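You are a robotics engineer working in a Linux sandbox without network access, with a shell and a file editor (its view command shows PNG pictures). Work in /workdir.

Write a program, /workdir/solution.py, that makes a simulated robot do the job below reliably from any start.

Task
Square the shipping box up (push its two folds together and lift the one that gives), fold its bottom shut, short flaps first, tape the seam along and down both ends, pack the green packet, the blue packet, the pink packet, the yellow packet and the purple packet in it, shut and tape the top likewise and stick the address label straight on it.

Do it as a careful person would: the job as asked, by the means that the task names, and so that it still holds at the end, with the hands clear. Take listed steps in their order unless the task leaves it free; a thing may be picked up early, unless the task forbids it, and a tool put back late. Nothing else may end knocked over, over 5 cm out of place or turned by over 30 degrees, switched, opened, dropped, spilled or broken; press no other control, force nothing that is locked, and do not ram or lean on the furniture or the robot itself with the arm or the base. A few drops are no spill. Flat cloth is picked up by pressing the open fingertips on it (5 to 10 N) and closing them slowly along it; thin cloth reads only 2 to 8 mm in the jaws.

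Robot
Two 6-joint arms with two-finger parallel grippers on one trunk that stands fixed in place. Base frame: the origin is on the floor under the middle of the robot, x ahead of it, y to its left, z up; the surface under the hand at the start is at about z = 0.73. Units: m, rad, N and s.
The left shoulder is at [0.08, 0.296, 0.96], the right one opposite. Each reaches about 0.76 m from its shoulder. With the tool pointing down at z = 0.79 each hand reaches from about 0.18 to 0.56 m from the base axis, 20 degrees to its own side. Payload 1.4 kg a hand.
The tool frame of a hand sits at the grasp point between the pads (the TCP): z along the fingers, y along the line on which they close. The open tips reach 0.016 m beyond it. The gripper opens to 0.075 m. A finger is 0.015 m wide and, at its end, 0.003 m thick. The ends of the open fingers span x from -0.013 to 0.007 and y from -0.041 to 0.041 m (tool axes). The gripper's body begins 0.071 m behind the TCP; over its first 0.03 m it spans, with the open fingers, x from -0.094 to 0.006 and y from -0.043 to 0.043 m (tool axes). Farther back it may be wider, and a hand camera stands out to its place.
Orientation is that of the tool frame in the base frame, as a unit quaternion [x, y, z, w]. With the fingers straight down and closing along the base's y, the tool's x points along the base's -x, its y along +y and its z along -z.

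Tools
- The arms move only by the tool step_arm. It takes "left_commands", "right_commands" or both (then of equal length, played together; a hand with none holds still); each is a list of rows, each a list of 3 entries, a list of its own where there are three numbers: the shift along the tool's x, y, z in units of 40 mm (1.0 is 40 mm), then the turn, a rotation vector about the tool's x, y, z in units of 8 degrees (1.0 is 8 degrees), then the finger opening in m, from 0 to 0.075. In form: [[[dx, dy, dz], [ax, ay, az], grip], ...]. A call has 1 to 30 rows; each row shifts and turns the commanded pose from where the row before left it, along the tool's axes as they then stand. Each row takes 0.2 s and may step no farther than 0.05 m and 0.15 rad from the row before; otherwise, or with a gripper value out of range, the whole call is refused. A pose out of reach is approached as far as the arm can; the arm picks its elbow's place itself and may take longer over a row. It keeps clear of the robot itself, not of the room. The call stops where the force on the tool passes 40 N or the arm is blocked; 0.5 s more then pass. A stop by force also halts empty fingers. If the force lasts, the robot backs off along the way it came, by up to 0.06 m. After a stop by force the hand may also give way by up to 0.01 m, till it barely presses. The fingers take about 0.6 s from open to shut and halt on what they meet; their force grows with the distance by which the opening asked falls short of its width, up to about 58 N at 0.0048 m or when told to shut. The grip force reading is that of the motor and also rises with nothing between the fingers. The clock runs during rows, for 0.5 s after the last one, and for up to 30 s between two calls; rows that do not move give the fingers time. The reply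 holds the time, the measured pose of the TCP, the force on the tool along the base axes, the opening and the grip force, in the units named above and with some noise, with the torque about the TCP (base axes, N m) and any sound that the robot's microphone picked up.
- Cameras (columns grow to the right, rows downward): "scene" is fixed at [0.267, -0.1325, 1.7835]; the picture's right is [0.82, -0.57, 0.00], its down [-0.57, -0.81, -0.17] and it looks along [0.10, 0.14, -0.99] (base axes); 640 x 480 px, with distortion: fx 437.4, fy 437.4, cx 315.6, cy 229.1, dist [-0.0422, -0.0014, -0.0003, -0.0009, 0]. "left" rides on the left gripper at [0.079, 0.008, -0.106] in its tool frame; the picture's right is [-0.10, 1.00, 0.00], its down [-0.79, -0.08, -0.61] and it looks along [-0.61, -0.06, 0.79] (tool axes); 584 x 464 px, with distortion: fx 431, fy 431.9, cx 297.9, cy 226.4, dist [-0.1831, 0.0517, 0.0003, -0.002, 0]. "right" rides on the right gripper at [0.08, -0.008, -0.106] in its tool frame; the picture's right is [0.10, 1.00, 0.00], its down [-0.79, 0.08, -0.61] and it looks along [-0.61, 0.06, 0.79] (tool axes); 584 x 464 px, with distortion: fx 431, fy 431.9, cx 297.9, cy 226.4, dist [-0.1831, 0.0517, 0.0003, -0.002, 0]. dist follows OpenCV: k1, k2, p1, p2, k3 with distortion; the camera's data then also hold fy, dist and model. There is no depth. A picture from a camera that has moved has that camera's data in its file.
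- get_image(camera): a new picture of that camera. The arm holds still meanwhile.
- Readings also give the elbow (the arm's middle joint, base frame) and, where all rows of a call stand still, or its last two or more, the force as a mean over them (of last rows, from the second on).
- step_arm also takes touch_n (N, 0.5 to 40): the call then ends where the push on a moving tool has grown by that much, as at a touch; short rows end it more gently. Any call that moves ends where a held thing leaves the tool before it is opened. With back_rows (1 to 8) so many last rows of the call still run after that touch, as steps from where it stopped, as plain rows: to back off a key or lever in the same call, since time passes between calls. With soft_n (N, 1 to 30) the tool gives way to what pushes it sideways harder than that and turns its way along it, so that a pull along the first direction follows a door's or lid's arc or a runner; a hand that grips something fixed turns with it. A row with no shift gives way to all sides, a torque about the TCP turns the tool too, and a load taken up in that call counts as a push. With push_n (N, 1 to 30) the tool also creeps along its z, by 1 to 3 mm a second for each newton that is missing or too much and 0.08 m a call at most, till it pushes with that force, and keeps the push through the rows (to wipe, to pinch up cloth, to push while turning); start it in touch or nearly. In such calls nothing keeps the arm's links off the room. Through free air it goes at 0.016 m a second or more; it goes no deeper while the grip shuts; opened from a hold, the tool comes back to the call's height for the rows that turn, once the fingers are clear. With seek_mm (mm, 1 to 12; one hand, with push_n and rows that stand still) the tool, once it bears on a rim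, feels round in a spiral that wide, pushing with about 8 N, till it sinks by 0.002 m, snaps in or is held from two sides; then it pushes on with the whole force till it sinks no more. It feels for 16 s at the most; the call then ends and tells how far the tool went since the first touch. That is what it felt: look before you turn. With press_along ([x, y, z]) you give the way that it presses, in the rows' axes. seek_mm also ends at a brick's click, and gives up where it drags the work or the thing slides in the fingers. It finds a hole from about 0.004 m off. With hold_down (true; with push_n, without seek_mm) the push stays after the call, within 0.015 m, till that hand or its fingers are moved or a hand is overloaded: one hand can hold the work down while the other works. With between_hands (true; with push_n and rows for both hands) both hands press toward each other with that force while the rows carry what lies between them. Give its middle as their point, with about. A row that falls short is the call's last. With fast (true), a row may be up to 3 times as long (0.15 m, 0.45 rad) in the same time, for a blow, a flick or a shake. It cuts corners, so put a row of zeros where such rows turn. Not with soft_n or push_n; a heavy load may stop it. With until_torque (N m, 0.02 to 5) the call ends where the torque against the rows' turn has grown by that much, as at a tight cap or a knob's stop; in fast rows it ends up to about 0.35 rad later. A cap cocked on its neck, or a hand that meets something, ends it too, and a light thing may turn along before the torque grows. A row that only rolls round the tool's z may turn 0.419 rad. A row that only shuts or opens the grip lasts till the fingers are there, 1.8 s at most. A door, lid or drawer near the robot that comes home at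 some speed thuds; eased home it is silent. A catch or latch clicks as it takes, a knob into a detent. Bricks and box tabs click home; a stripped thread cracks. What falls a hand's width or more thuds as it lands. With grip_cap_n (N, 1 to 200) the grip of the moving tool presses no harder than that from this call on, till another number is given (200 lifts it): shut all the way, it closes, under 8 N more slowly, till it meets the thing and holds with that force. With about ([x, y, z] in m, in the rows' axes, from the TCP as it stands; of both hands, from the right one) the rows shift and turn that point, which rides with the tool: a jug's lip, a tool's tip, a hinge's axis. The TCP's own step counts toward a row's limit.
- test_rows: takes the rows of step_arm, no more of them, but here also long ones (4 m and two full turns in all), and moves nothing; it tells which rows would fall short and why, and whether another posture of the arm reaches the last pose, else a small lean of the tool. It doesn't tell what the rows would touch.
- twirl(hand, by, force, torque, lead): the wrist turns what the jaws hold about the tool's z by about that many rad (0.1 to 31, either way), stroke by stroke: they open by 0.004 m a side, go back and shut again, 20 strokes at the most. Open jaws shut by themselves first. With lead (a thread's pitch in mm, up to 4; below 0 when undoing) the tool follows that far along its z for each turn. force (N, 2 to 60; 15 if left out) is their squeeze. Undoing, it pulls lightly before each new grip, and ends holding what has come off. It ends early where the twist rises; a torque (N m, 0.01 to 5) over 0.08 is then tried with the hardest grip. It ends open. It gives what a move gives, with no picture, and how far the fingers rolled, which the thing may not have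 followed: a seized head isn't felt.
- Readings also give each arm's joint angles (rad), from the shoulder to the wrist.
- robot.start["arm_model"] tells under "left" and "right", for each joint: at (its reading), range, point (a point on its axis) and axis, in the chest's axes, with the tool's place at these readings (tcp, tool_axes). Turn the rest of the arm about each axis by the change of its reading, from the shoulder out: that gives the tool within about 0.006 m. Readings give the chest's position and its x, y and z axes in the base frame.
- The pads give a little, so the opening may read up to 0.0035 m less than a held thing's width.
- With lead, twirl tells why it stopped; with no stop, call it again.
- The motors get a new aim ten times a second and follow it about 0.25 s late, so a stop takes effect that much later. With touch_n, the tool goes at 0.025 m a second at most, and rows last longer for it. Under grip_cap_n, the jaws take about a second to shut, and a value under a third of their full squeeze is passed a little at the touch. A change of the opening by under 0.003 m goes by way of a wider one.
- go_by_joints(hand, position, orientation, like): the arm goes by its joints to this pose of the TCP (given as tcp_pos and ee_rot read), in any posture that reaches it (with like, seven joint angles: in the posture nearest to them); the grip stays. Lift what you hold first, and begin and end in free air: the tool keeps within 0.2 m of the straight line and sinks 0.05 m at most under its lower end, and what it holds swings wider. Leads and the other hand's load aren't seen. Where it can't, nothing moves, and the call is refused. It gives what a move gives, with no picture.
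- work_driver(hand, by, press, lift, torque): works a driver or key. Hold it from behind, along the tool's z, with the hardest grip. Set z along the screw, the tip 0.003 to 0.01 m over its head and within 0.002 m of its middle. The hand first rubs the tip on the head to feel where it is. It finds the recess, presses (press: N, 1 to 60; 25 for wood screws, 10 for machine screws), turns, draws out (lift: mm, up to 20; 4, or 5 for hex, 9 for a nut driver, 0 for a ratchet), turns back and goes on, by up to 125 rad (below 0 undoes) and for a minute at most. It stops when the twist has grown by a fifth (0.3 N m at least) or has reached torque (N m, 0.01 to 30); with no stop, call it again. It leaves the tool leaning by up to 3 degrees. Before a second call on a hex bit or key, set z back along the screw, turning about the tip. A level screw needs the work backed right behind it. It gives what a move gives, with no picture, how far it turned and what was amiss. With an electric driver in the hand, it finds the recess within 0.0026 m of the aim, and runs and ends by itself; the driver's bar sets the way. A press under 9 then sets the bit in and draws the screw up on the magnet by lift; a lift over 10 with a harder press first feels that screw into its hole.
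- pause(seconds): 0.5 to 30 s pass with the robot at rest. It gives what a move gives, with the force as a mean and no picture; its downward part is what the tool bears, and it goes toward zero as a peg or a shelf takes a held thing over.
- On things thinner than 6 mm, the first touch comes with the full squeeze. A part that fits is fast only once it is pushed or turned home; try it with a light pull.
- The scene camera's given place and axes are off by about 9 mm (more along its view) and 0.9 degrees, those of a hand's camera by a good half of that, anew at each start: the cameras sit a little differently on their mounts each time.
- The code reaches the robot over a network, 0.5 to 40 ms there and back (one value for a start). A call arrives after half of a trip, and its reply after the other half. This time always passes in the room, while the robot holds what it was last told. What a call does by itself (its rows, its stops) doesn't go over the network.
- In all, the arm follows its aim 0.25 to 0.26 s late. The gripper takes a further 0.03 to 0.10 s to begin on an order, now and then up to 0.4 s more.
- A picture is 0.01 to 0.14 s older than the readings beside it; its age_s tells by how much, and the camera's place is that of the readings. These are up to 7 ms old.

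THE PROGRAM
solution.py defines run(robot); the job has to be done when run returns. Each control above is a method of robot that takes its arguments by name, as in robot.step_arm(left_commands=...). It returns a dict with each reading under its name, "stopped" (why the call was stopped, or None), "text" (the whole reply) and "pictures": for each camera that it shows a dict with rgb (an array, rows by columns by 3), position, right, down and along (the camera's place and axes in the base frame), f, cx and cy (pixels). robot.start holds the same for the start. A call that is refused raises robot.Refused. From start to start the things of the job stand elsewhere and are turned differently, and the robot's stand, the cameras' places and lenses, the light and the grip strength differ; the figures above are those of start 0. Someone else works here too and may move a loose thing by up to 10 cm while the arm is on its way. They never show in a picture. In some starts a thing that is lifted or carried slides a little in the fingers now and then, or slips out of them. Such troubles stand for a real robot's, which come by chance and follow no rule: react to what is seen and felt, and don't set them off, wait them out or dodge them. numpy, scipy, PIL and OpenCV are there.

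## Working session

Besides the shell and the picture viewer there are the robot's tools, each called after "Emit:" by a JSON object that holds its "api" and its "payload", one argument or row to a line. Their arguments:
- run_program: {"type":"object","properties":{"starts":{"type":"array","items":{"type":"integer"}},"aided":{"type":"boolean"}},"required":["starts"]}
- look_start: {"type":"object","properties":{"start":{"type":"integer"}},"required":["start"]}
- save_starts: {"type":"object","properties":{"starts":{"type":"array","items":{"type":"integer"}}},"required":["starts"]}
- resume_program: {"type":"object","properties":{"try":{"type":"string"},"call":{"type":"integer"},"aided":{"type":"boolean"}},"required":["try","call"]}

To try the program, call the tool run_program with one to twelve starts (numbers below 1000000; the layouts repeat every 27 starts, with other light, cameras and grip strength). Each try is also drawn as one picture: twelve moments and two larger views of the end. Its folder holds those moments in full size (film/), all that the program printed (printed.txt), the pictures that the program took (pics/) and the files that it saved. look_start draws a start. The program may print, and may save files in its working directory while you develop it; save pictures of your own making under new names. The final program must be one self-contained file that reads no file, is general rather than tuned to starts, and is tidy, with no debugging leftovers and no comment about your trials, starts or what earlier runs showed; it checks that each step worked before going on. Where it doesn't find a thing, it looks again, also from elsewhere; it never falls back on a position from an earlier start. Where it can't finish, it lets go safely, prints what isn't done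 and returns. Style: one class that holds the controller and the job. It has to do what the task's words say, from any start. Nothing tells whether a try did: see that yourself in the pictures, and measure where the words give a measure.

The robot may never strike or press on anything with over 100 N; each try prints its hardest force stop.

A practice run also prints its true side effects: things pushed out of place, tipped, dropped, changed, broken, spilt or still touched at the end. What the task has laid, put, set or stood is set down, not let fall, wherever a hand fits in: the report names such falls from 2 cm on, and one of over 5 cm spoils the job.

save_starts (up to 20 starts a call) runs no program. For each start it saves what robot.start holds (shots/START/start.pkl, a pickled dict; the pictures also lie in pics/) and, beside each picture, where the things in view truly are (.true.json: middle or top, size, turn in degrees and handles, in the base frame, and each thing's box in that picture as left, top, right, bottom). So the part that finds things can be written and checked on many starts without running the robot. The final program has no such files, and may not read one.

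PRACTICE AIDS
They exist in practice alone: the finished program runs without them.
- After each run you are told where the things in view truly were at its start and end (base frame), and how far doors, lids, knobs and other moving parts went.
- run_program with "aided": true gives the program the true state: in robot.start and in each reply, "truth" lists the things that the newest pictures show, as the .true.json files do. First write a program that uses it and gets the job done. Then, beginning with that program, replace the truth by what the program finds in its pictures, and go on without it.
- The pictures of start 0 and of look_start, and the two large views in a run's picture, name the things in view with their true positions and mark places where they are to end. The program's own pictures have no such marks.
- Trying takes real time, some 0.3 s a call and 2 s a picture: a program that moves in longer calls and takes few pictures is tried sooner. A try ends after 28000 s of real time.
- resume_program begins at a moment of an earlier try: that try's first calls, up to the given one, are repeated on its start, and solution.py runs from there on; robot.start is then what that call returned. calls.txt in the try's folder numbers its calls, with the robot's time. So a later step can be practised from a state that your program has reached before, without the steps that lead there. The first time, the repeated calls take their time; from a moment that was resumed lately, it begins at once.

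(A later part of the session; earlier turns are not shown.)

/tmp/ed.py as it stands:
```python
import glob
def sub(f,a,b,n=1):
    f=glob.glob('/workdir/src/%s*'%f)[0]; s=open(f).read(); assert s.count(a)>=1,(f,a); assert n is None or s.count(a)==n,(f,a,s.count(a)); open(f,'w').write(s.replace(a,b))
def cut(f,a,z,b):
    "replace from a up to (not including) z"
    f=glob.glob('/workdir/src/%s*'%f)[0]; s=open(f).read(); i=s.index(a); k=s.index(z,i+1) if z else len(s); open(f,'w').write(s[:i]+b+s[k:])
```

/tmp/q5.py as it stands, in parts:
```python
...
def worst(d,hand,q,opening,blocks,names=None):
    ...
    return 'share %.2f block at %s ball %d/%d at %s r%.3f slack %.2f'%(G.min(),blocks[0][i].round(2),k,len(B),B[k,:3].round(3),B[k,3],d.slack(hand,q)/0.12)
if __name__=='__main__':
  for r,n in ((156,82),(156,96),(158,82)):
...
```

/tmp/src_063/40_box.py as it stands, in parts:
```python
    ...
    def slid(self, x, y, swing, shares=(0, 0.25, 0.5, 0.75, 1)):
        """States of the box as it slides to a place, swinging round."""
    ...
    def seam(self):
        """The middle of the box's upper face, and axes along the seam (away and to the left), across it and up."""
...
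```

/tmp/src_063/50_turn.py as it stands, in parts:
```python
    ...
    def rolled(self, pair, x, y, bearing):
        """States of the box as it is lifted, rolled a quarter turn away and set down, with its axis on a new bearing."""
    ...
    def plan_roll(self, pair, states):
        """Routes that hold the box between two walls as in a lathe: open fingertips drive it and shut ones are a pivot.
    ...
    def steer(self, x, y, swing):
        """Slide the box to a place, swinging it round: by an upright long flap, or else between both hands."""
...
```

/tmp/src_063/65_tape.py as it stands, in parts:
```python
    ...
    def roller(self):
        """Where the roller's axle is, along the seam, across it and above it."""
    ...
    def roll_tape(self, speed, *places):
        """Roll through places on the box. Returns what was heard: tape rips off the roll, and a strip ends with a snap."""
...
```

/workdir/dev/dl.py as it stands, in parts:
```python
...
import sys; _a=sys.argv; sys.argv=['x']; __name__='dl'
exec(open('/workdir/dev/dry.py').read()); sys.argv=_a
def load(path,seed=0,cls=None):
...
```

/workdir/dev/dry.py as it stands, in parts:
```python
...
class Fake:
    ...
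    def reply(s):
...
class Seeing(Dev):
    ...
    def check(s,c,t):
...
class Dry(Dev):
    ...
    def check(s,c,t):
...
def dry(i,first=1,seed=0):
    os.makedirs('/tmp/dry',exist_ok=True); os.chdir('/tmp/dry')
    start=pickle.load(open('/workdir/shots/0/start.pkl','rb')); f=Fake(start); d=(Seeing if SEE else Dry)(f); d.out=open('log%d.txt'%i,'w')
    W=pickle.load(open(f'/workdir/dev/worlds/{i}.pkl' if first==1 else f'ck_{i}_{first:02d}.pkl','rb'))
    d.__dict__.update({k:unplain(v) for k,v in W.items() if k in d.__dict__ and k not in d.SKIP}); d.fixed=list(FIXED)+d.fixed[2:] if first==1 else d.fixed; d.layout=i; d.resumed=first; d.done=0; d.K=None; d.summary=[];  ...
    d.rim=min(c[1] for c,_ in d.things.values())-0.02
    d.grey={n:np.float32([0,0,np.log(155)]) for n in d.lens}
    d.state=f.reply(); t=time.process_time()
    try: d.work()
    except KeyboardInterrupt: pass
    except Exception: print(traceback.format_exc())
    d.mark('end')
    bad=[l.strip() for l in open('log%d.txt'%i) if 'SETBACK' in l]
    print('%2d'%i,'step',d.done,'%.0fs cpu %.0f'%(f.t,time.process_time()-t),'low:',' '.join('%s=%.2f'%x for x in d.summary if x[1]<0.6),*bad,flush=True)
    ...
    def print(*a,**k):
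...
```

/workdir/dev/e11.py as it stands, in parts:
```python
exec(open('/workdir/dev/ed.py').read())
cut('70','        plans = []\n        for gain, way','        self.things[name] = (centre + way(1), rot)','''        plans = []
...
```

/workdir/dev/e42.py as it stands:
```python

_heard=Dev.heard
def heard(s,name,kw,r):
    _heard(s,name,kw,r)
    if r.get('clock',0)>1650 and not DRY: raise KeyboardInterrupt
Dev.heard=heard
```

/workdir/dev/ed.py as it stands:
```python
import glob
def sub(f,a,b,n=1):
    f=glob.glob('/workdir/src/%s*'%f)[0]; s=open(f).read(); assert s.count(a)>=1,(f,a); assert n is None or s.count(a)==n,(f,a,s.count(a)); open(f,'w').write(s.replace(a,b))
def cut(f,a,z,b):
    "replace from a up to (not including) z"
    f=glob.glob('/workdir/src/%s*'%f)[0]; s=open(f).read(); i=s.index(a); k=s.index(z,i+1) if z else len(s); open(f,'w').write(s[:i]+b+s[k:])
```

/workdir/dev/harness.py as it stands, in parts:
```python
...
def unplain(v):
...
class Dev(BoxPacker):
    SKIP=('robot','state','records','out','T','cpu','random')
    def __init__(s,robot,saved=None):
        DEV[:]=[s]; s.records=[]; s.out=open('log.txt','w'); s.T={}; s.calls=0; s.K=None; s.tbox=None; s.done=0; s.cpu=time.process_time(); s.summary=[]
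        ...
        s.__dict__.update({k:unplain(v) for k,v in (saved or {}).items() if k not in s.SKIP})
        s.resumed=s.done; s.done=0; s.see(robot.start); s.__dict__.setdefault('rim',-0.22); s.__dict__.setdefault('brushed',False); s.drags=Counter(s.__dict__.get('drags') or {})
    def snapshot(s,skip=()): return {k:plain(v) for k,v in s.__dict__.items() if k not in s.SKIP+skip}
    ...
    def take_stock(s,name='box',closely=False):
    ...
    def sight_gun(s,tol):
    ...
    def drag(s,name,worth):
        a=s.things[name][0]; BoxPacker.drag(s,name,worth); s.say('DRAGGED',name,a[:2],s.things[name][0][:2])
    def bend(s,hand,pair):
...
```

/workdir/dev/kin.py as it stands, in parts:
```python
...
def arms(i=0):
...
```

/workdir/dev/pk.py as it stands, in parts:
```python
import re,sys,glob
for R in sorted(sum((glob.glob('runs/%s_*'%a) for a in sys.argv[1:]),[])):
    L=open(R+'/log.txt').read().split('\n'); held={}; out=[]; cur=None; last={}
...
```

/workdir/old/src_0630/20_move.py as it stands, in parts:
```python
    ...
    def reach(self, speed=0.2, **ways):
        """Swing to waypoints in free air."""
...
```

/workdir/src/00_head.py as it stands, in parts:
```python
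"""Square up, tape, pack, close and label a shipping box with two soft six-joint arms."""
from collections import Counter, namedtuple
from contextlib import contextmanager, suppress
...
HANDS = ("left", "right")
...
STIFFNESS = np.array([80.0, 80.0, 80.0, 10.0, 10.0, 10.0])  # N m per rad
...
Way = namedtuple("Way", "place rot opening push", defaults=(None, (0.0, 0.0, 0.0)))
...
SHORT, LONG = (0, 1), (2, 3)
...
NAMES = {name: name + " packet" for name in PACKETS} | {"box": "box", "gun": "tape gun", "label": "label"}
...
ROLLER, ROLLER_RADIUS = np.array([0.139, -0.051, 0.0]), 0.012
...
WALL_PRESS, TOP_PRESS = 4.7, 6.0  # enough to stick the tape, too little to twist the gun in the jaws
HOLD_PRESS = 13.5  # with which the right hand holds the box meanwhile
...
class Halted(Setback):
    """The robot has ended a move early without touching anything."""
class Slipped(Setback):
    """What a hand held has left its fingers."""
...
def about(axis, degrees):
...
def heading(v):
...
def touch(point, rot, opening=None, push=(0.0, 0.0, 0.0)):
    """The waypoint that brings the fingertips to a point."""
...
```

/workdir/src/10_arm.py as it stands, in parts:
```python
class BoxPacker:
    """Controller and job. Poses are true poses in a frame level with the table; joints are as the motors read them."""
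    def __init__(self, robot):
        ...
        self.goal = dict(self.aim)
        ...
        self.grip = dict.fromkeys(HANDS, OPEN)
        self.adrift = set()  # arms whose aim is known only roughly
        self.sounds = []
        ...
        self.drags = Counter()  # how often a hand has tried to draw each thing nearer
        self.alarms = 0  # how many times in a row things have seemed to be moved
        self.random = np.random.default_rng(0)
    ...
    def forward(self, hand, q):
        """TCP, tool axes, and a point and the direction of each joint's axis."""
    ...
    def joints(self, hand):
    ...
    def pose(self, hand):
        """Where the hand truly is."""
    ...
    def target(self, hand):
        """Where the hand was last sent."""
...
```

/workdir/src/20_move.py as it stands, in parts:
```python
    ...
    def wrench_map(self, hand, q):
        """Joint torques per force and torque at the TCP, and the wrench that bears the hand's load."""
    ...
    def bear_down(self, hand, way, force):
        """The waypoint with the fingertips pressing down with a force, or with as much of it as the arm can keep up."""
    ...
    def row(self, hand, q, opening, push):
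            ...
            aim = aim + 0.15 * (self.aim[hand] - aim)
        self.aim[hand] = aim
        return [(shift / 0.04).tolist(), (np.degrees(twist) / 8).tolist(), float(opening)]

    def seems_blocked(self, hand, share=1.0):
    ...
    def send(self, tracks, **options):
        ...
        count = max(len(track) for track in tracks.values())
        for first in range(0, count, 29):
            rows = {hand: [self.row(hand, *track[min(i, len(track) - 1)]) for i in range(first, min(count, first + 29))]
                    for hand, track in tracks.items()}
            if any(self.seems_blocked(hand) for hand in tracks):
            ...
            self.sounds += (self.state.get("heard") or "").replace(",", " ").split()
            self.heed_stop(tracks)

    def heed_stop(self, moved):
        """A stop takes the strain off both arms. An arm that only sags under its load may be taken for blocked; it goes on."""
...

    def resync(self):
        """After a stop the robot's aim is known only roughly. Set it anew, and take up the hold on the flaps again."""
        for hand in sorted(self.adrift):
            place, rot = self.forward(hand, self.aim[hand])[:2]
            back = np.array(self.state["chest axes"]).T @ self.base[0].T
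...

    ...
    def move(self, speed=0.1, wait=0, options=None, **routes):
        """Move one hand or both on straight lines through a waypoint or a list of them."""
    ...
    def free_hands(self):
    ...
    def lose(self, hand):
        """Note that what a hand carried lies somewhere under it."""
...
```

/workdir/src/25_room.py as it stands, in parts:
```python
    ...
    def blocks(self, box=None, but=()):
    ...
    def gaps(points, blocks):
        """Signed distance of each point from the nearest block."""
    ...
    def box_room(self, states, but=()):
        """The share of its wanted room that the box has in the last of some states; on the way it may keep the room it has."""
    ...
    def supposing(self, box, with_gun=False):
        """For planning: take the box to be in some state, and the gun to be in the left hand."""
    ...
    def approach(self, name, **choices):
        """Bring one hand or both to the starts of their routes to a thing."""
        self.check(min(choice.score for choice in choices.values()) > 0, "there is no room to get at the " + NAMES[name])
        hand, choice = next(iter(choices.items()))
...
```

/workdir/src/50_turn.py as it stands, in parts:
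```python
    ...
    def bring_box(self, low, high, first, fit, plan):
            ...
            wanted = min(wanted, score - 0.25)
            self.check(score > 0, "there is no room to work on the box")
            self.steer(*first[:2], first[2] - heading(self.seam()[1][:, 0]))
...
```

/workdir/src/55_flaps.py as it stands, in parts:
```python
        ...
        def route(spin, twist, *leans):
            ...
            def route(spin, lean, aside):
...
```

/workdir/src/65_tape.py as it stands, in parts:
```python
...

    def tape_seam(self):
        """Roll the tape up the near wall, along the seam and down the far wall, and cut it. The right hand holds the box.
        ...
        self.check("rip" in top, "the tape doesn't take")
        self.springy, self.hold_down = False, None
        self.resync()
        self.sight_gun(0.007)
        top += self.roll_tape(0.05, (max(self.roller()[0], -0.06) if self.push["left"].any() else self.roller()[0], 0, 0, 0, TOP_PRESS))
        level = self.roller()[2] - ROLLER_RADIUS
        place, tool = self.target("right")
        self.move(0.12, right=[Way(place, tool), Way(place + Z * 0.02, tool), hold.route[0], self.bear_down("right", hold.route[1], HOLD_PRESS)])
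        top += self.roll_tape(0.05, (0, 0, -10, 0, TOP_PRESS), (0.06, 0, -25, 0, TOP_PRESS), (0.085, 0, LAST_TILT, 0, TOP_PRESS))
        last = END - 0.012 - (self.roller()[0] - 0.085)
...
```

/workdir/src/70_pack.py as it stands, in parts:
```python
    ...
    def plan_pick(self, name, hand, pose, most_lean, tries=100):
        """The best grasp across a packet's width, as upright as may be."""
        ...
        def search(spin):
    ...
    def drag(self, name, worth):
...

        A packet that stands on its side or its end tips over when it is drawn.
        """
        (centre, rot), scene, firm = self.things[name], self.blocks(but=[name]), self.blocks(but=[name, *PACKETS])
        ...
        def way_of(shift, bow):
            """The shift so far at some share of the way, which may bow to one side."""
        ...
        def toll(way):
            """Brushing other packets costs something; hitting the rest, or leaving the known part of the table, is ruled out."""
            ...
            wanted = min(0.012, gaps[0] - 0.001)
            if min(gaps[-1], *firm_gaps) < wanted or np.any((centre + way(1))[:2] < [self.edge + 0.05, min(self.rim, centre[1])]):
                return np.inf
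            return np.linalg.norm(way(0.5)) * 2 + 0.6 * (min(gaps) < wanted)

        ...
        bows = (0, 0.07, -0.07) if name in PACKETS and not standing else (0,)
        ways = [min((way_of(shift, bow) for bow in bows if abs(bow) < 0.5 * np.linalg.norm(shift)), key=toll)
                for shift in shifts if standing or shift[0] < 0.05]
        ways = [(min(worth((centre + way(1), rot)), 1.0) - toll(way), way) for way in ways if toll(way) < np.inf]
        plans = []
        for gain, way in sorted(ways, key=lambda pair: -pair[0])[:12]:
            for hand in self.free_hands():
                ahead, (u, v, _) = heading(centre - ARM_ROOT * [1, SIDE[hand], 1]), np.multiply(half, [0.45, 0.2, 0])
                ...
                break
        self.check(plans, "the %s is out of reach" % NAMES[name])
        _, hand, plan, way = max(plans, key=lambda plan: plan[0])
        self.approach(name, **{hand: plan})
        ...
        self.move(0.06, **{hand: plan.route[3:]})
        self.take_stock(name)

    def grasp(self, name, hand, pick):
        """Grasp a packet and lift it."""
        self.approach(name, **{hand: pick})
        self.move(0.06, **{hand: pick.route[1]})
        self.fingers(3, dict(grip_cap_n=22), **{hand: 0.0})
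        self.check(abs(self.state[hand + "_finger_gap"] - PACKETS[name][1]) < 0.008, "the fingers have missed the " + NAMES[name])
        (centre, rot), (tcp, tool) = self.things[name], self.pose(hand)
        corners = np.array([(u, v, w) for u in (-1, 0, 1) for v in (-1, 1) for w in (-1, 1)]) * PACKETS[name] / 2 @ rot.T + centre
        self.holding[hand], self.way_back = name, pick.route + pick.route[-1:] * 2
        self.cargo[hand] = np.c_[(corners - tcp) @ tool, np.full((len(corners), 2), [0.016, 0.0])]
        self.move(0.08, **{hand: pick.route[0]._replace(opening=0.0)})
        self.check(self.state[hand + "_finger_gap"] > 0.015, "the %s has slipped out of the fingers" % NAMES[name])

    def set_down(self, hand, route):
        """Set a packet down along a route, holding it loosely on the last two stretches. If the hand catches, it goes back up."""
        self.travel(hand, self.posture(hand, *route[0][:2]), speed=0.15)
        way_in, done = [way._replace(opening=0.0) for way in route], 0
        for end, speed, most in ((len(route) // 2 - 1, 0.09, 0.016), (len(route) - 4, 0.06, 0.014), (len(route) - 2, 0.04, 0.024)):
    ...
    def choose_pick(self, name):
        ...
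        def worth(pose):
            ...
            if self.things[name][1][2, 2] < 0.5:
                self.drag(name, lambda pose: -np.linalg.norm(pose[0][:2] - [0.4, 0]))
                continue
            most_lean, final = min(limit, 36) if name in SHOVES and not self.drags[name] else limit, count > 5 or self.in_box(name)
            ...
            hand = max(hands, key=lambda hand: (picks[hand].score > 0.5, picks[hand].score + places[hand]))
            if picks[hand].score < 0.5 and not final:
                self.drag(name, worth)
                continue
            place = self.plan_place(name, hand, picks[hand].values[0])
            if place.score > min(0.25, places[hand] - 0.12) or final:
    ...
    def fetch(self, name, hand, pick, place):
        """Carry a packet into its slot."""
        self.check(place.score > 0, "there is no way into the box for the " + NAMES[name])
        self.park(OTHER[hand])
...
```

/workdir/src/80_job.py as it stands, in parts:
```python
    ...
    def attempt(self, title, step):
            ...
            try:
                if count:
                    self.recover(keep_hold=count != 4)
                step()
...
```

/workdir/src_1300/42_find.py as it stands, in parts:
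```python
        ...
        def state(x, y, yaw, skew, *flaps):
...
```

```bash
cd /workdir && python3 - <<'E'
exec(open('dev/ed.py').read())
sub('00',"from collections import","import re\nfrom collections import")
sub('20',"""        self.aim[hand] = aim
        return [""","""        self.aim[hand] = aim
        self.trail[hand].append((aim, q, self.lead[hand], push))
        return [""")
sub('20',"""        for first in range(0, count, 29):
""","""        for first in range(0, count, 29):
            self.trail = {hand: [(self.aim[hand], self.goal[hand], self.lead[hand], self.push[hand])] for hand in tracks}
""")
cut('20',"    def heed_stop(self, moved):","    def resync(self):",'''    def heed_shortfall(self):
        """A row that the robot can't finish ends the call, and leaves the aims as far as they have got."""
        short = re.search(r"(left|right) hand out of reach.*?row (\\d+):.*?short by ([\\d.]+)", self.state["text"])
        if not short:
            return
        for hand, trail in self.trail.items():
            before, after = trail[int(short[2]) - 1:][:2]
            step = np.linalg.norm(self.forward(hand, after[0])[0] - self.forward(hand, before[0])[0])
            share = 1 - min(1.0, float(short[3]) / (step + 1e-6)) * (hand == short[1])
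            self.aim[hand], self.goal[hand], self.lead[hand], self.push[hand] = (a + (b - a) * share for a, b in zip(before, after))
            self.adrift.add(hand)
        raise Halted("a pose is out of reach")

    def heed_stop(self, stop):
        """A stop takes the strain off both arms. An arm that only sags under its load may be taken for blocked; it goes on."""
        moved = list(self.trail)
        near = "blocked" in stop and all(np.linalg.norm(self.pose(hand)[0] - self.target(hand)[0]) < 0.045 for hand in moved)
        sagging = near and all(self.load[hand] and not self.push[hand].any() for hand in moved)
        for hand in HANDS:
            jac, load = self.wrench_map(hand, self.joints(hand))
            self.goal[hand], self.aim[hand] = self.joints(hand), self.joints(hand) + jac @ load / STIFFNESS
            self.lead[hand], self.push[hand] = np.zeros(6), np.zeros(6)
            self.adrift.add(hand)
        if "left the tool" in stop:
            self.lose(max(moved, key=lambda hand: hand + " hand" in stop))
            raise Slipped(stop)
        if not sagging:
            raise (Halted if near else Setback)(stop)
        self.resync()

''')
sub('20',"""            self.heed_stop(tracks)
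""","""            if self.state["stopped"]:
                self.heed_stop(self.state["stopped"])
            else:
                self.heed_shortfall()
""")
sub('20',"        for hand in sorted(self.adrift):\n","        for hand in sorted(hand for hand in self.adrift if not self.push[hand].any()):\n")
sub('10',"        self.adrift = set()","        self.trail = {}  # each arm's aim, goal, lead and push before the last call and after each of its rows\n        self.adrift = set()")
sub('65',"""        self.springy, self.hold_down = False, None
        self.resync()
        self.sight_gun(0.007)
        top += self.roll_tape(0.05, (max(self.roller()[0], -0.06) if self.push["left"].any() else self.roller()[0], 0, 0, 0, TOP_PRESS))
        level = self.roller()[2] - ROLLER_RADIUS
        place, tool = self.target("right")
        self.move(0.12, right=[Way(place, tool), Way(place + Z * 0.02, tool), hold.route[0], self.bear_down("right", hold.route[1], HOLD_PRESS)])
""","""        self.springy, self.hold_down = False, None
        self.resync()
        self.sight_gun(0.007)
        with suppress(Halted):
            self.roll_tape(0.05, (self.roller()[0] + 0.003, 0, 0, 0, TOP_PRESS))
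        top, level = top + self.sounds, self.roller()[2] - ROLLER_RADIUS
        self.change_hold(hold)
""")
sub('65',"""    def tape_seam(self):""",'''    def change_hold(self, hold):
        """Take the right hand off the seam and onto its route to another hold. As it lets up, its wrist turns away from the gun."""
        tips, tool = self.tips("right"), self.target("right")[1]
        tool = about(Z, 10) @ tool @ about(Y, -7)
        self.move(0.12, right=[touch(tips, tool), touch(tips + Z * 0.02, tool), hold.route[0], self.bear_down("right", hold.route[1], HOLD_PRESS)])

    def tape_seam(self):''')
# drags
sub('70',"""        A packet that stands on its side or its end tips over when it is drawn.
""","""        A packet that stands on its side or its end tips over when it is drawn. Returns whether there was a way to better it.
""")
sub('70',"""np.any((centre + way(1))[:2] < [self.edge + 0.05, min(self.rim, centre[1])]):
                return np.inf
            return np.linalg.norm(way(0.5)) * 2 + 0.6 * (min(gaps) < wanted)""","""np.any(way(1)[:2] < np.minimum([self.edge + 0.05, self.rim] - centre[:2], 0)):
                return np.inf
            return np.linalg.norm(way(0.5)) * 2 + 0.6 * (min(gaps) < wanted) + 0.3 * (way(1)[0] > 0.05)""")
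sub('70',"""        ways = [min((way_of(shift, bow) for bow in bows if abs(bow) < 0.5 * np.linalg.norm(shift)), key=toll)
                for shift in shifts if standing or shift[0] < 0.05]
""","""        ways = [min((way_of(shift, bow) for bow in bows if abs(bow) < 0.5 * np.linalg.norm(shift)), key=toll) for shift in shifts]
""")
sub('70',"""        plans = []
        for gain, way in sorted(ways, key=lambda pair: -pair[0])[:12]:
""","""        plans, least = [], -np.inf if standing else min(worth((centre, rot)) + 0.2, -0.3)
        for gain, way in sorted((pair for pair in ways if pair[0] > least), key=lambda pair: -pair[0])[:12]:
""")
sub('70',"""        self.check(plans, "the %s is out of reach" % NAMES[name])
""","""        if not plans:
            return False
""")
sub('70',"""        self.take_stock(name)

    def grasp(""",'''        self.take_stock(name)
        return True

    def draw_past_box(self, name, worth):
        """Draw a packet that the box hems in to where it is worth most, with the box aside meanwhile."""
        box = self.box

        def worth_later(pose):
            with self.supposing(box):
                return worth(pose)

        aside = max((0.1, 0.08, 0.06), key=lambda shift: min(self.box_room(self.slid(*box.centre[:2] + [0, shift], 0)), 0.5))
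        self.steer(*box.centre[:2] + [0, aside], 0)
        for _ in range(3):
            if worth_later(self.things[name]) > 0.5 or not self.drag(name, worth_later):
                break
        self.steer(*box.centre[:2], heading(box.rot[:, 0] @ self.box.rot))

    def grasp(''')
sub('70',"""                self.drag(name, lambda pose: -np.linalg.norm(pose[0][:2] - [0.4, 0]))
""","""                self.check(self.drag(name, lambda pose: -np.linalg.norm(pose[0][:2] - [0.4, 0])), "the %s is out of reach" % NAMES[name])
""")
sub('70',"""            if picks[hand].score < 0.5 and not final:
                self.drag(name, worth)
                continue
""","""            if picks[hand].score < 0.5 and not final and self.drag(name, worth):
                continue
            if picks[hand].score < 0.15 and not final:
                self.draw_past_box(name, worth)
                continue
""")
sub('70',"heading(box.rot[:, 0] @ self.box.rot))","heading(box.rot[:, 0] @ self.box.rot.T @ self.box.rot @ self.box.rot))")
sub('70',"heading(box.rot[:, 0] @ self.box.rot.T @ self.box.rot @ self.box.rot))","heading((box.rot @ self.box.rot.T)[:, 0]))")
E
sed -i "s/a=s.things\[name\]\[0\]; BoxPacker.drag(s,name,worth); s.say('DRAGGED',name,a\[:2\],s.things\[name\]\[0\]\[:2\])/a=s.things[name][0]; r=BoxPacker.drag(s,name,worth); s.say('DRAGGED',r,name,a[:2],s.things[name][0][:2]); return r/; s/SKIP=('robot',/SKIP=('trail','robot',/" dev/harness.py; grep -n "DRAGGED" dev/harness.py; sed -n 60,119p src/10_arm.py | grep -n "def "; grep -n "def slid" -A8 src/40_box.py
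(python3 dev/dry.py 7 21 1 stop=10 > /tmp/dA.txt 2>&1 &) ; (python3 dev/dry.py 23 11 10 stop=10 > /tmp/dB.txt 2>&1 &); sleep 420; cat /tmp/dA.txt /tmp/dB.txt
```

```text
166:        a=s.things[name][0]; r=BoxPacker.drag(s,name,worth); s.say('DRAGGED',r,name,a[:2],s.things[name][0][:2]); return r
5:    def sag(self, hand, q):
17:    def true_joints(self, hand, q):
20:    def pose_at(self, hand, q):
23:    def joints(self, hand):
26:    def pose(self, hand):
30:    def target(self, hand):
34:    def inverse(self, hand, place, rot, least_bend=-np.inf):
52:    def slack(self, hand, q):
56:    def posture(self, hand, place, rot):
29:    def slid(self, x, y, swing, shares=(0, 0.25, 0.5, 0.75, 1)):
30-        """States of the box as it slides to a place, swinging round."""
31-        box = self.box
32-        return [box._replace(centre=box.centre + ([x, y, box.centre[2]] - box.centre) * share, rot=about(Z, swing * share) @ box.rot)
33-                for share in shares]
34-
35-    def side_for(self, hand, pair):
36-        """Of two facing walls or flaps, the one on that hand's side."""
37-        return max(pair, key=lambda index: SIDE[hand] * self.panels(self.box)[index][0][1])
 7 step 1 74s cpu 34 low: spot=-0.03 carry_box=-0.03 #29 SETBACK there is no room to get at the box approach < approach < carry_box < roll_box < stand_on_top
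21 step 9 558s cpu 145 low: place=0.40 place=0.09 grasp=-0.15 #235 SETBACK there is no room to get at the purple packet approach < approach < grasp < fetch < pack
 1 step 10 474s cpu 118 low: place=0.54 place=0.40 place=0.56
23 step 10 542s cpu 158 low: place=0.19 place=0.14 place=0.34
11 step 10 475s cpu 119 low: place=0.49 place=0.51
```

```bash
cd /workdir; cat /tmp/dA.txt /tmp/dB.txt; pgrep -af dry.py; grep -E "SPOT|APPROACH|SETBACK|STEP" /tmp/dry/log7.txt | cut -c1-220; echo; grep -E "APPROACH|SETBACK|STEP|DRAG|PLACE" /tmp/dry/log21.txt | sed -n '/STEP 9/,$p' | cut -c1-200; head -3 /tmp/dry/log21.txt
```

```text
 7 step 1 74s cpu 34 low: spot=-0.03 carry_box=-0.03 #29 SETBACK there is no room to get at the box approach < approach < carry_box < roll_box < stand_on_top
21 step 9 558s cpu 145 low: place=0.40 place=0.09 grasp=-0.15 #235 SETBACK there is no room to get at the purple packet approach < approach < grasp < fetch < pack
 1 step 10 474s cpu 118 low: place=0.54 place=0.40 place=0.56
23 step 10 542s cpu 158 low: place=0.19 place=0.14 place=0.34
11 step 10 475s cpu 119 low: place=0.49 place=0.51
10 step 10 521s cpu 196 low: place=0.47 drag=0.32 drag=0.46 place=-0.03 place=0.24 place=0.39 place=0.06 place=0.28
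#0 STEP 1 squaring the box t=0 cpu=0
#0 APPROACH take_gun gun left 1.00 [ 20.     0.48   0.   -30.  ]
#10 APPROACH slide_flat box left 0.96 [-0.01 -0.04  0.19 26.13 40.  ] right 1.00 [-0.03 -0.28  0.   30.   29.89]
#17 APPROACH open_box box left 0.72  right 0.67 
#29 SPOT roll_box -0.03 [ 0.369  0.126 89.612] room 0.45 {'left': 1.0, 'right': -0.03} 22.3s
#29 APPROACH carry_box box left 1.00 [-41.1   13.73  19.98] right -0.03 [120.    14.31 -42.  ]
#29 SETBACK there is no room to get at the box approach < approach < carry_box < roll_box < stand_on_top

#161 STEP 9 packing the purple packet t=427 cpu=110
#161 PLACE purple left held 0 -0.88 [38.247  0.369  0.147 -0.008  0.006 22.333  0.825 -4.214  0.004 -0.04 ]
#161 PLACE purple right held 0 0.41 [-11.767  -1.582  -0.557  -0.001   0.014 -24.807 -16.122   3.72   -0.028  -0.027]
#161 APPROACH drag purple right 1.20 [-0.    0.   -4.   78.71 21.88 24.6 ]
#165 DRAGGED True purple [ 0.245 -0.098] [ 0.259 -0.019]
#165 DRAGGED False purple [ 0.259 -0.019] [ 0.259 -0.019]
#165 APPROACH steer box left 1.00 [0. 0.]
#172 DRAGGED False purple [ 0.259 -0.019] [ 0.259 -0.019]
#172 APPROACH steer box left 1.00 [0. 0.]
#179 DRAGGED False purple [ 0.259 -0.019] [ 0.259 -0.019]
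#179 APPROACH steer box left 1.00 [0. 0.]
#186 DRAGGED False purple [ 0.259 -0.019] [ 0.259 -0.019]
#186 APPROACH steer box left 1.00 [0. 0.]
#193 DRAGGED False purple [ 0.259 -0.019] [ 0.259 -0.019]
#193 APPROACH steer box left 1.00 [0. 0.]
#200 DRAGGED False purple [ 0.259 -0.019] [ 0.259 -0.019]
#200 APPROACH steer box left 1.00 [0. 0.]
#207 DRAGGED False purple [ 0.259 -0.019] [ 0.259 -0.019]
#207 APPROACH steer box left 1.00 [0. 0.]
#214 DRAGGED False purple [ 0.259 -0.019] [ 0.259 -0.019]
#214 APPROACH steer box left 1.00 [0. 0.]
#221 DRAGGED False purple [ 0.259 -0.019] [ 0.259 -0.019]
#221 APPROACH steer box left 1.00 [0. 0.]
#228 DRAGGED False purple [ 0.259 -0.019] [ 0.259 -0.019]
#228 APPROACH steer box left 1.00 [0. 0.]
#235 PLACE purple right held 24 0.09 [ -8.948  -1.306   0.685  -0.001   0.013 -20.933 -30.42    3.148  -0.055  -0.009]
#235 APPROACH grasp purple right -0.15 [24.06 12.79 -1.88]
#235 SETBACK there is no room to get at the purple packet approach < approach < grasp < fetch < pack
#0 STEP 1 squaring the box t=0 cpu=0
#0 APPROACH take_gun gun left 1.00 [28.31  0.42  0.07 -8.61]
#10 APPROACH slide_flat box left 1.00 [-0.03 -0.04 15.    0.    0.  ] right 1.00 [-0.03 -0.28 15.   20.    0.  ]
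```

```bash
cd /workdir && cat > /tmp/q9.py <<'E'
import sys; sys.argv=['x']
exec(open('/workdir/dev/dry.py').read().split("if __name__")[0])
exec(open('/tmp/q5.py').read().split("\n",1)[1].split("if __name__")[0])
def load(L,name):
    os.chdir('/tmp/dry'); start=pickle.load(open('/workdir/shots/0/start.pkl','rb')); f=Fake(start); d=Dry(f); d.out=sys.stdout
    W=pickle.load(open(f'ck_{L}_{name}.pkl','rb')); d.__dict__.update({k:unplain(v) for k,v in W.items() if k in d.__dict__ and k not in d.SKIP}); d.layout=99; d.state=f.reply(); return d
E
cat > /tmp/q10.py <<'E'
exec(open('/tmp/q9.py').read())
d=load(21,'end'); print(d.box.centre,heading(d.seam()[1][:,0]),d.edge,d.rim,{k:(c.round(3),round(heading(r[:,0]))) for k,(c,r) in d.things.items()})
for s in (0.1,0.08,0.06): print(s,d.box_room(d.slid(*d.box.centre[:2]+[0,s],0)))
d=load(7,'end'); print(d.box.centre,heading(d.box.rot[:,0]),d.edge,d.rim,{k:(c.round(3),round(heading(r[:,0]))) for k,(c,r) in d.things.items()})
st=d.rolled(SHORT,0.369,0.126,89.6)
for k in range(2):
  P=d.plan_roll(SHORT,st)
  for h,c in P.items():
    print(h,c.score,c.values)
    if c.score<0.5:
        for q,w,s in zip(c.path,c.route,st): print(worst(d,h,q,w.opening,d.blocks(s)),q.round(2))
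E
python3 /tmp/q10.py; grep -E "SPOT roll|APPROACH (carry|open|slide)" runs/063_start142/log.txt | head -6; grep -A1 "open_box" runs/063_start142/log.txt | grep "T box" | tail -1
```

```text
[0.355 0.157 0.782] 74.20404122854139 0.18766666666666654 -0.11800000000000001 {'purple': (array([ 0.259, -0.019,  0.742]), 101), 'label': (array([ 0.339, -0.076,  0.805]), 1), 'gun': (array([0.417, 0.745, 0.759]), -9)}
0.1 2.316542533085145
0.08 2.316542533085145
0.06 2.316542533085145
[0.314 0.181 0.819] 93.24886104550717 0.18 -0.206 {'green': (array([0.548, 0.239, 0.746]), -90), 'blue': (array([0.507, 0.136, 0.745]), 25), 'pink': (array([0.536, 0.002, 0.742]), -68), 'yellow': (array([ 0.542, -0.089,  0.744]), 175), 'purple': (array([ 0.22 , -0.175,  0.742]), -158), 'label': (array([ 0.372, -0.186,  0.805]), 18), 'gun': (array([0.48 , 0.617, 0.759]), -30)}
left 1.0 [-36.664  12.906  23.629]
right -0.03607417248822816 [120.     14.201 -40.642]
share 0.04 block at [ 0.4  -0.18  0.77] ball 121/174 at [ 0.332 -0.135  0.791] r0.000 slack 1.55 [ 0.46  0.85  2.08 -0.8   0.22  0.49]
share 1.40 block at [ 0.4  -0.18  0.77] ball 165/174 at [ 0.408 -0.101  0.867] r0.040 slack 1.97 [ 0.52  0.89  2.05 -0.92  0.27  0.61]
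share 1.57 block at [ 0.4  -0.18  0.77] ball 130/174 at [ 0.313 -0.116  0.811] r0.000 slack 1.97 [ 0.52  0.78  2.07 -0.84  0.27  0.61]
share 2.50 block at [ 0.06 -0.3   0.94] ball 154/174 at [ 0.164 -0.246  1.05 ] r0.040 slack 1.18 [ 0.48  0.82  2.19 -1.39  0.35  1.25]
share 2.52 block at [ 0.06 -0.3   0.94] ball 154/174 at [ 0.161 -0.25   1.054] r0.040 slack 0.02 [ 0.46  0.77  2.31 -1.53  0.5   1.57]
share 2.54 block at [ 0.06 -0.3   0.94] ball 154/174 at [ 0.15  -0.256  1.065] r0.040 slack 0.75 [ 0.46  0.65  2.44 -1.45  0.66  1.75]
share 2.67 block at [ 0.06 -0.3   0.94] ball 154/174 at [ 0.133 -0.263  1.077] r0.040 slack 1.50 [ 0.47  0.48  2.53 -1.2   0.81  1.88]
share 2.87 block at [0.34 0.01 1.  ] ball 140/174 at [ 0.258 -0.035  1.021] r0.000 slack 0.64 [ 0.48  0.32  2.54 -0.84  0.93  1.98]
share 1.39 block at [0.37 0.   0.99] ball 140/174 at [ 0.293 -0.019  1.032] r0.000 slack -0.04 [ 0.48  0.24  2.45 -0.42  1.02  2.06]
share 1.38 block at [0.37 0.   0.96] ball 140/174 at [ 0.293 -0.019  1.002] r0.000 slack -0.04 [ 0.48  0.36  2.48 -0.57  1.02  2.06]
share 0.91 block at [ 0.4  -0.18  0.77] ball 114/174 at [ 0.33  -0.13   0.811] r0.000 slack 0.48 [ 0.4   0.33  2.52 -0.54  0.96  2.  ]
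left 1.0 [-64.077   7.219  24.8  ]
right -0.035851716201521874 [120.     13.819 -40.238]
share 0.06 block at [ 0.4  -0.18  0.77] ball 121/174 at [ 0.331 -0.135  0.79 ] r0.000 slack 1.58 [ 0.46  0.86  2.09 -0.84  0.22  0.52]
share 1.37 block at [ 0.4  -0.18  0.77] ball 165/174 at [ 0.407 -0.102  0.866] r0.040 slack 2.00 [ 0.52  0.89  2.05 -0.95  0.28  0.63]
share 1.60 block at [ 0.4  -0.18  0.77] ball 130/174 at [ 0.312 -0.116  0.81 ] r0.000 slack 2.00 [ 0.52  0.79  2.08 -0.87  0.28  0.63]
share 2.50 block at [ 0.06 -0.3   0.94] ball 154/174 at [ 0.164 -0.246  1.049] r0.040 slack 1.12 [ 0.48  0.83  2.19 -1.4   0.35  1.25]
share 2.52 block at [ 0.06 -0.3   0.94] ball 154/174 at [ 0.161 -0.25   1.054] r0.040 slack 0.00 [ 0.46  0.77  2.31 -1.54  0.5   1.57]
share 2.54 block at [ 0.06 -0.3   0.94] ball 154/174 at [ 0.15  -0.256  1.065] r0.040 slack 0.75 [ 0.46  0.65  2.44 -1.45  0.66  1.75]
share 2.67 block at [ 0.06 -0.3   0.94] ball 154/174 at [ 0.133 -0.263  1.077] r0.040 slack 1.50 [ 0.47  0.49  2.53 -1.2   0.81  1.88]
share 2.88 block at [ 0.06 -0.3   0.94] ball 154/174 at [ 0.115 -0.272  1.085] r0.040 slack 0.63 [ 0.47  0.33  2.54 -0.84  0.93  1.98]
share 1.46 block at [0.37 0.   0.99] ball 140/174 at [ 0.293 -0.02   1.032] r0.000 slack -0.04 [ 0.47  0.25  2.46 -0.43  1.01  2.06]
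share 1.45 block at [0.37 0.   0.96] ball 140/174 at [ 0.293 -0.02   1.001] r0.000 slack -0.04 [ 0.47  0.37  2.48 -0.58  1.01  2.06]
share 0.87 block at [ 0.4  -0.18  0.77] ball 114/174 at [ 0.33 -0.13  0.81] r0.000 slack 0.48 [ 0.4   0.34  2.52 -0.55  0.95  2.  ]
#72 APPROACH slide_flat box left 0.79 [  0.   -0.1   0.   30.  -40. ] right 1.00 [-0.03 -0.28  0.   27.12 40.  ]
#82 APPROACH slide_flat box left 0.79 [  0.   -0.1   0.   30.  -40. ] right 0.98 [-0.02 -0.28  0.    8.2  39.4 ]
#94 APPROACH slide_flat box left 0.93 [ 0.   -0.04  0.96 27.06 39.53] right 0.97 [ -0.02  -0.28   0.04  25.1  -40.  ]
#104 APPROACH slide_flat box left 1.00 [-0.03 -0.04 12.88 26.42 21.22] right 1.00 [-0.03 -0.28 15.   20.    0.  ]
#114 APPROACH slide_flat box left 1.00 [-0.03 -0.04 15.    0.    0.  ] right 1.00 [-0.03 -0.28 15.   20.    0.  ]
#124 APPROACH open_box box left 1.50  right 0.54 
#135       T box [0.362 0.173 0.819] d[ -2. -32.  82.] rot[0. 0. 0.] skew 92 0 -0 0 0
```

```bash
cd /workdir && cat > /tmp/q10.py <<'E'
exec(open('/tmp/q9.py').read())
d=load(21,'end'); box=d.box; d.box=d.slid(*box.centre[:2]+[0,0.1],0)[-1]
def worth(pose):
    with d.supposing(box):
        score=d.plan_pick('purple','right',pose,52,24).score
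    r=score if score>0 else -15*np.linalg.norm(pose[0][:2]-[0.5,0.05]); print('w',pose[0][:2].round(3),round(r,2),end='; '); return r
ch=d.choose
def choose(hand,make,*a,**k):
    p=ch(hand,make,*a,**k)
    if k.get('tries')==500:
        print('\n',hand,round(p.score,2),p.values.round(2),p.route[-1].place.round(3))
        for q in p.path[[2,3,4]]: print('    ',worst(d,hand,q,0.0,d.blocks()))
    return p
d.choose=choose
print(BoxPacker.drag(d,'purple',worth))
E
python3 /tmp/q10.py | cut -c1-1200 | head -50
```

```text
w [0.252 0.02 ] -3.75; w [0.239 0.015] -3.95; w [ 0.239 -0.054] -4.22; w [ 0.252 -0.059] -4.06; w [0.245 0.06 ] -3.83; w [ 0.245 -0.098] -4.42; w [0.238 0.099] -4.0; w [ 0.259 -0.019] -3.76; False
```

```bash
cd /workdir && python3 - <<'E'
exec(open('dev/ed.py').read())
sub('70',"if min(gaps[-1], *firm_gaps) < wanted or np.any(","if min(gaps[-1], min(firm_gaps) + 0.007) < wanted or np.any(")
sub('70',"0.6 * (min(gaps) < wanted)","0.6 * (min(gaps) < wanted)")
cut('70',"        for _ in range(3):\n            if worth_later","    def grasp(","""        drags = self.drags[name]
        for _ in range(4):
            if worth_later(self.things[name]) > 0.5 or not self.drag(name, worth_later):
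                break
        self.steer(*box.centre[:2], heading((box.rot @ self.box.rot.T)[:, 0]))
        self.check(self.drags[name] > drags, "the %s is out of reach" % NAMES[name])

""")
sub('10',"        self.alarms = 0","        self.least_room = 0.0  # that a route must leave; less after setbacks, as the hands are slimmer than their hulls\n        self.alarms = 0")
sub('25',"for choice in choices.values()) > 0, \"there is no room to get at","for choice in choices.values()) > self.least_room, \"there is no room to get at")
sub('70',"self.check(place.score > 0, \"there is no way","self.check(place.score > self.least_room, \"there is no way")
sub('50',"self.check(score > 0, \"there is no room to work","self.check(score > self.least_room, \"there is no room to work")
sub('80',"""            try:
                if count:""","""            self.least_room = -0.05 * count
            try:
                if count:""")
E
sed -i "s/s.__dict__.setdefault('brushed',False);/s.__dict__.setdefault('brushed',False); s.__dict__.setdefault('least_room',0.0);/" dev/harness.py
(python3 dev/dry.py 21 first=9 stop=10 > /tmp/dA.txt 2>&1 &) ; python3 dev/dry.py 7 seed=1 stop=10 > /tmp/dB.txt 2>&1; cat /tmp/dA.txt /tmp/dB.txt;  grep -E "APPROACH|SETBACK|STEP|DRAG|PLACE" /tmp/dry/log21.txt | sed -n '/STEP 9/,$p' | cut -c1-200; grep -E "SPOT|APPROACH|SETBACK|STEP|DRAG" /tmp/dry/log7.txt | sed -n '1,/STEP 2/p;/STEP 9/,$p' | cut -c1-200
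```

```text
21 step 9 0s cpu 39 low:  #161 SETBACK no free way for the right arm find_way < travel < approach < approach < drag < drag < choose_pick < pack
 7 step 10 535s cpu 235 low: open_box=0.40 spot=0.38 carry_box=0.59 spot=0.56 carry_box=0.56 place=0.37 place=0.24
#161 STEP 9 packing the purple packet t=0 cpu=0
#161 PLACE purple left held 0 -1.01 [33.713  0.11  -0.338  0.     0.008  5.934  4.185  8.201  0.024  0.037]
#161 PLACE purple right held 0 0.37 [-14.174  -4.987   0.519  -0.004   0.014 -48.    -26.485   7.577   0.021  -0.039]
#161 APPROACH drag purple right 1.21 [  0.     0.   -13.94  72.54  16.94  27.67]
#161 SETBACK no free way for the right arm find_way < travel < approach < approach < drag < drag < choose_pick < pack
#0 STEP 1 squaring the box t=0 cpu=0
#0 APPROACH take_gun gun left 1.00 [ 20.     0.48   0.   -30.  ]
#10 APPROACH slide_flat box left 0.97 [-0.01 -0.04  0.   30.   39.01] right 0.99 [-0.03 -0.28  0.   25.97 -7.84]
#17 APPROACH open_box box left 1.18  right 0.40 
#29 SPOT roll_box 0.38 [ 0.375  0.089 95.58 ] room 0.38 {'left': 1.0, 'right': 0.59} 27.8s
#29 APPROACH carry_box box left 1.00 [-71.39   6.21  34.62] right 0.59 [114.91  22.98 -40.25]
#36 STEP 2 sealing the bottom t=98 cpu=41
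#167 STEP 9 packing the purple packet t=453 cpu=207
#167 APPROACH drag purple right 0.87 [-0.01  0.   23.76 94.29 49.72 24.63]
#171 DRAGGED True purple [ 0.22  -0.175] [ 0.28  -0.071]
#171 APPROACH drag purple right 0.95 [-0.02  0.   70.24 69.04  8.97 10.77]
#175 DRAGGED True purple [ 0.28  -0.071] [ 0.36  -0.071]
#175 APPROACH drag purple right 1.24 [-0.   -0.   34.54 34.19 20.66 19.74]
#179 DRAGGED True purple [ 0.36  -0.071] [ 0.567 -0.146]
#179 APPROACH drag purple right 1.25 [ 0.    0.    0.   16.87 20.   20.  ]
#183 DRAGGED True purple [ 0.567 -0.146] [ 0.475 -0.069]
#183 APPROACH grasp purple right 1.00 [0. 0. 0.]
```

```bash
cd /workdir && (python3 dev/dry.py 0 > /tmp/dB.txt 2>&1 &); python3 dev/dry.py 21 first=9 stop=10 seed=1 > /tmp/dA.txt 2>&1; cat /tmp/dA.txt;  grep -E "APPROACH|SETBACK|STEP|DRAG|PLACE" /tmp/dry/log21.txt | sed -n '/STEP 9/,$p' | cut -c1-200; sleep 45; cat /tmp/dB.txt
```

```text
21 step 9 42s cpu 25 low:  #180 SETBACK the purple packet is out of reach draw_past_box < choose_pick < pack
#161 STEP 9 packing the purple packet t=0 cpu=0
#161 PLACE purple left held 0 -0.91 [ 37.746   0.495  -0.106  -0.007   0.003  40.358 -28.592  -7.244  -0.02   -0.037]
#161 PLACE purple right held 0 0.37 [-14.509  -0.97    0.011  -0.005   0.012 -25.95  -37.584  -7.793  -0.053  -0.033]
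#161 APPROACH drag purple right 1.03 [ 0.01  0.   -9.2  77.91 35.51 28.77]
#166 DRAGGED True purple [ 0.245 -0.098] [ 0.259 -0.019]
#166 DRAGGED False purple [ 0.259 -0.019] [ 0.259 -0.019]
#166 APPROACH steer box left 1.00 [0. 0.]
#173 DRAGGED False purple [ 0.259 -0.019] [ 0.259 -0.019]
#173 APPROACH steer box left 1.00 [0. 0.]
#180 SETBACK the purple packet is out of reach draw_past_box < choose_pick < pack
```

```bash
cd /workdir && python3 /tmp/q10.py | cut -c1-1200 | head -40; cat /tmp/dB.txt
```

```text
w [0.252 0.02 ] -3.75; w [0.239 0.015] -3.95; w [ 0.239 -0.054] -4.22; w [ 0.252 -0.059] -4.06; w [0.273 0.06 ] -3.41; w [0.245 0.06 ] -3.83; w [ 0.245 -0.098] -4.42; w [0.238 0.099] -4.0; w [ 0.259 -0.019] -3.76; False
```

```bash
cd /workdir && python3 - <<'E'
exec(open('dev/ed.py').read())
cut('70',"        ways = [(min(worth((centre + way(1), rot)), 1.0) - toll(way), way)","            for hand in self.free_hands():","""        rated = [(min(worth((centre + way(1), rot)), 1.0), way) for way in ways if toll(way) < np.inf]
        plans, least = [], -np.inf if standing else min(worth((centre, rot)) + 0.2, 0)
        for gain, way in sorted(((value - toll(way), way) for value, way in rated if value > least), key=lambda pair: -pair[0])[:12]:
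""")
E
python3 dev/dry.py 21 first=9 stop=10 seed=1 > /tmp/dA.txt 2>&1; cat /tmp/dA.txt;  grep -E "APPROACH|SETBACK|STEP|DRAG|PLACE" /tmp/dry/log21.txt | sed -n '/STEP 9/,$p' | cut -c1-200; cat /tmp/dB.txt
```

```text
21 step 10 104s cpu 36 low: place=0.37
#161 STEP 9 packing the purple packet t=0 cpu=0
#161 PLACE purple left held 0 -0.91 [ 37.746   0.495  -0.106  -0.007   0.003  40.358 -28.592  -7.244  -0.02   -0.037]
#161 PLACE purple right held 0 0.37 [-14.509  -0.97    0.011  -0.005   0.012 -25.95  -37.584  -7.793  -0.053  -0.033]
#161 APPROACH drag purple right 1.03 [ 0.01  0.   -9.2  77.91 35.51 28.77]
#166 DRAGGED True purple [ 0.245 -0.098] [ 0.259 -0.019]
#166 DRAGGED False purple [ 0.259 -0.019] [ 0.259 -0.019]
#166 APPROACH steer box left 1.00 [0. 0.]
#173 APPROACH drag purple right 1.25 [ -0.    -0.   -30.53  55.83  20.54  20.05]
#177 DRAGGED True purple [ 0.259 -0.019] [0.273 0.06 ]
#177 APPROACH drag purple right 1.12 [-0.01  0.   -1.76 82.09 17.44 29.94]
#181 DRAGGED True purple [0.273 0.06 ] [0.493 0.06 ]
#181 APPROACH steer box left 1.00 [0. 0.]
#188 PLACE purple right held -15 0.37 [-15.779  -8.363   1.528  -0.003   0.013 -35.244 -30.761 -12.      0.055  -0.035]
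#188 APPROACH grasp purple right 0.94 [-14.64   2.15   0.04]
```

```bash
cd /workdir && while pgrep -f "dry.py 0" >/dev/null; do sleep 3; done; cat /tmp/dB.txt; rm -rf /tmp/src_064; cp -r src /tmp/src_064; python3 dev/mk.py dev/e42.py; python3 -c "
import ast;ast.parse(open('solution.py').read())"
```

```text
 0 step 15 718s cpu 199 low: place=0.52 place=-0.03 place=0.35 place=0.05 place=0.35
```

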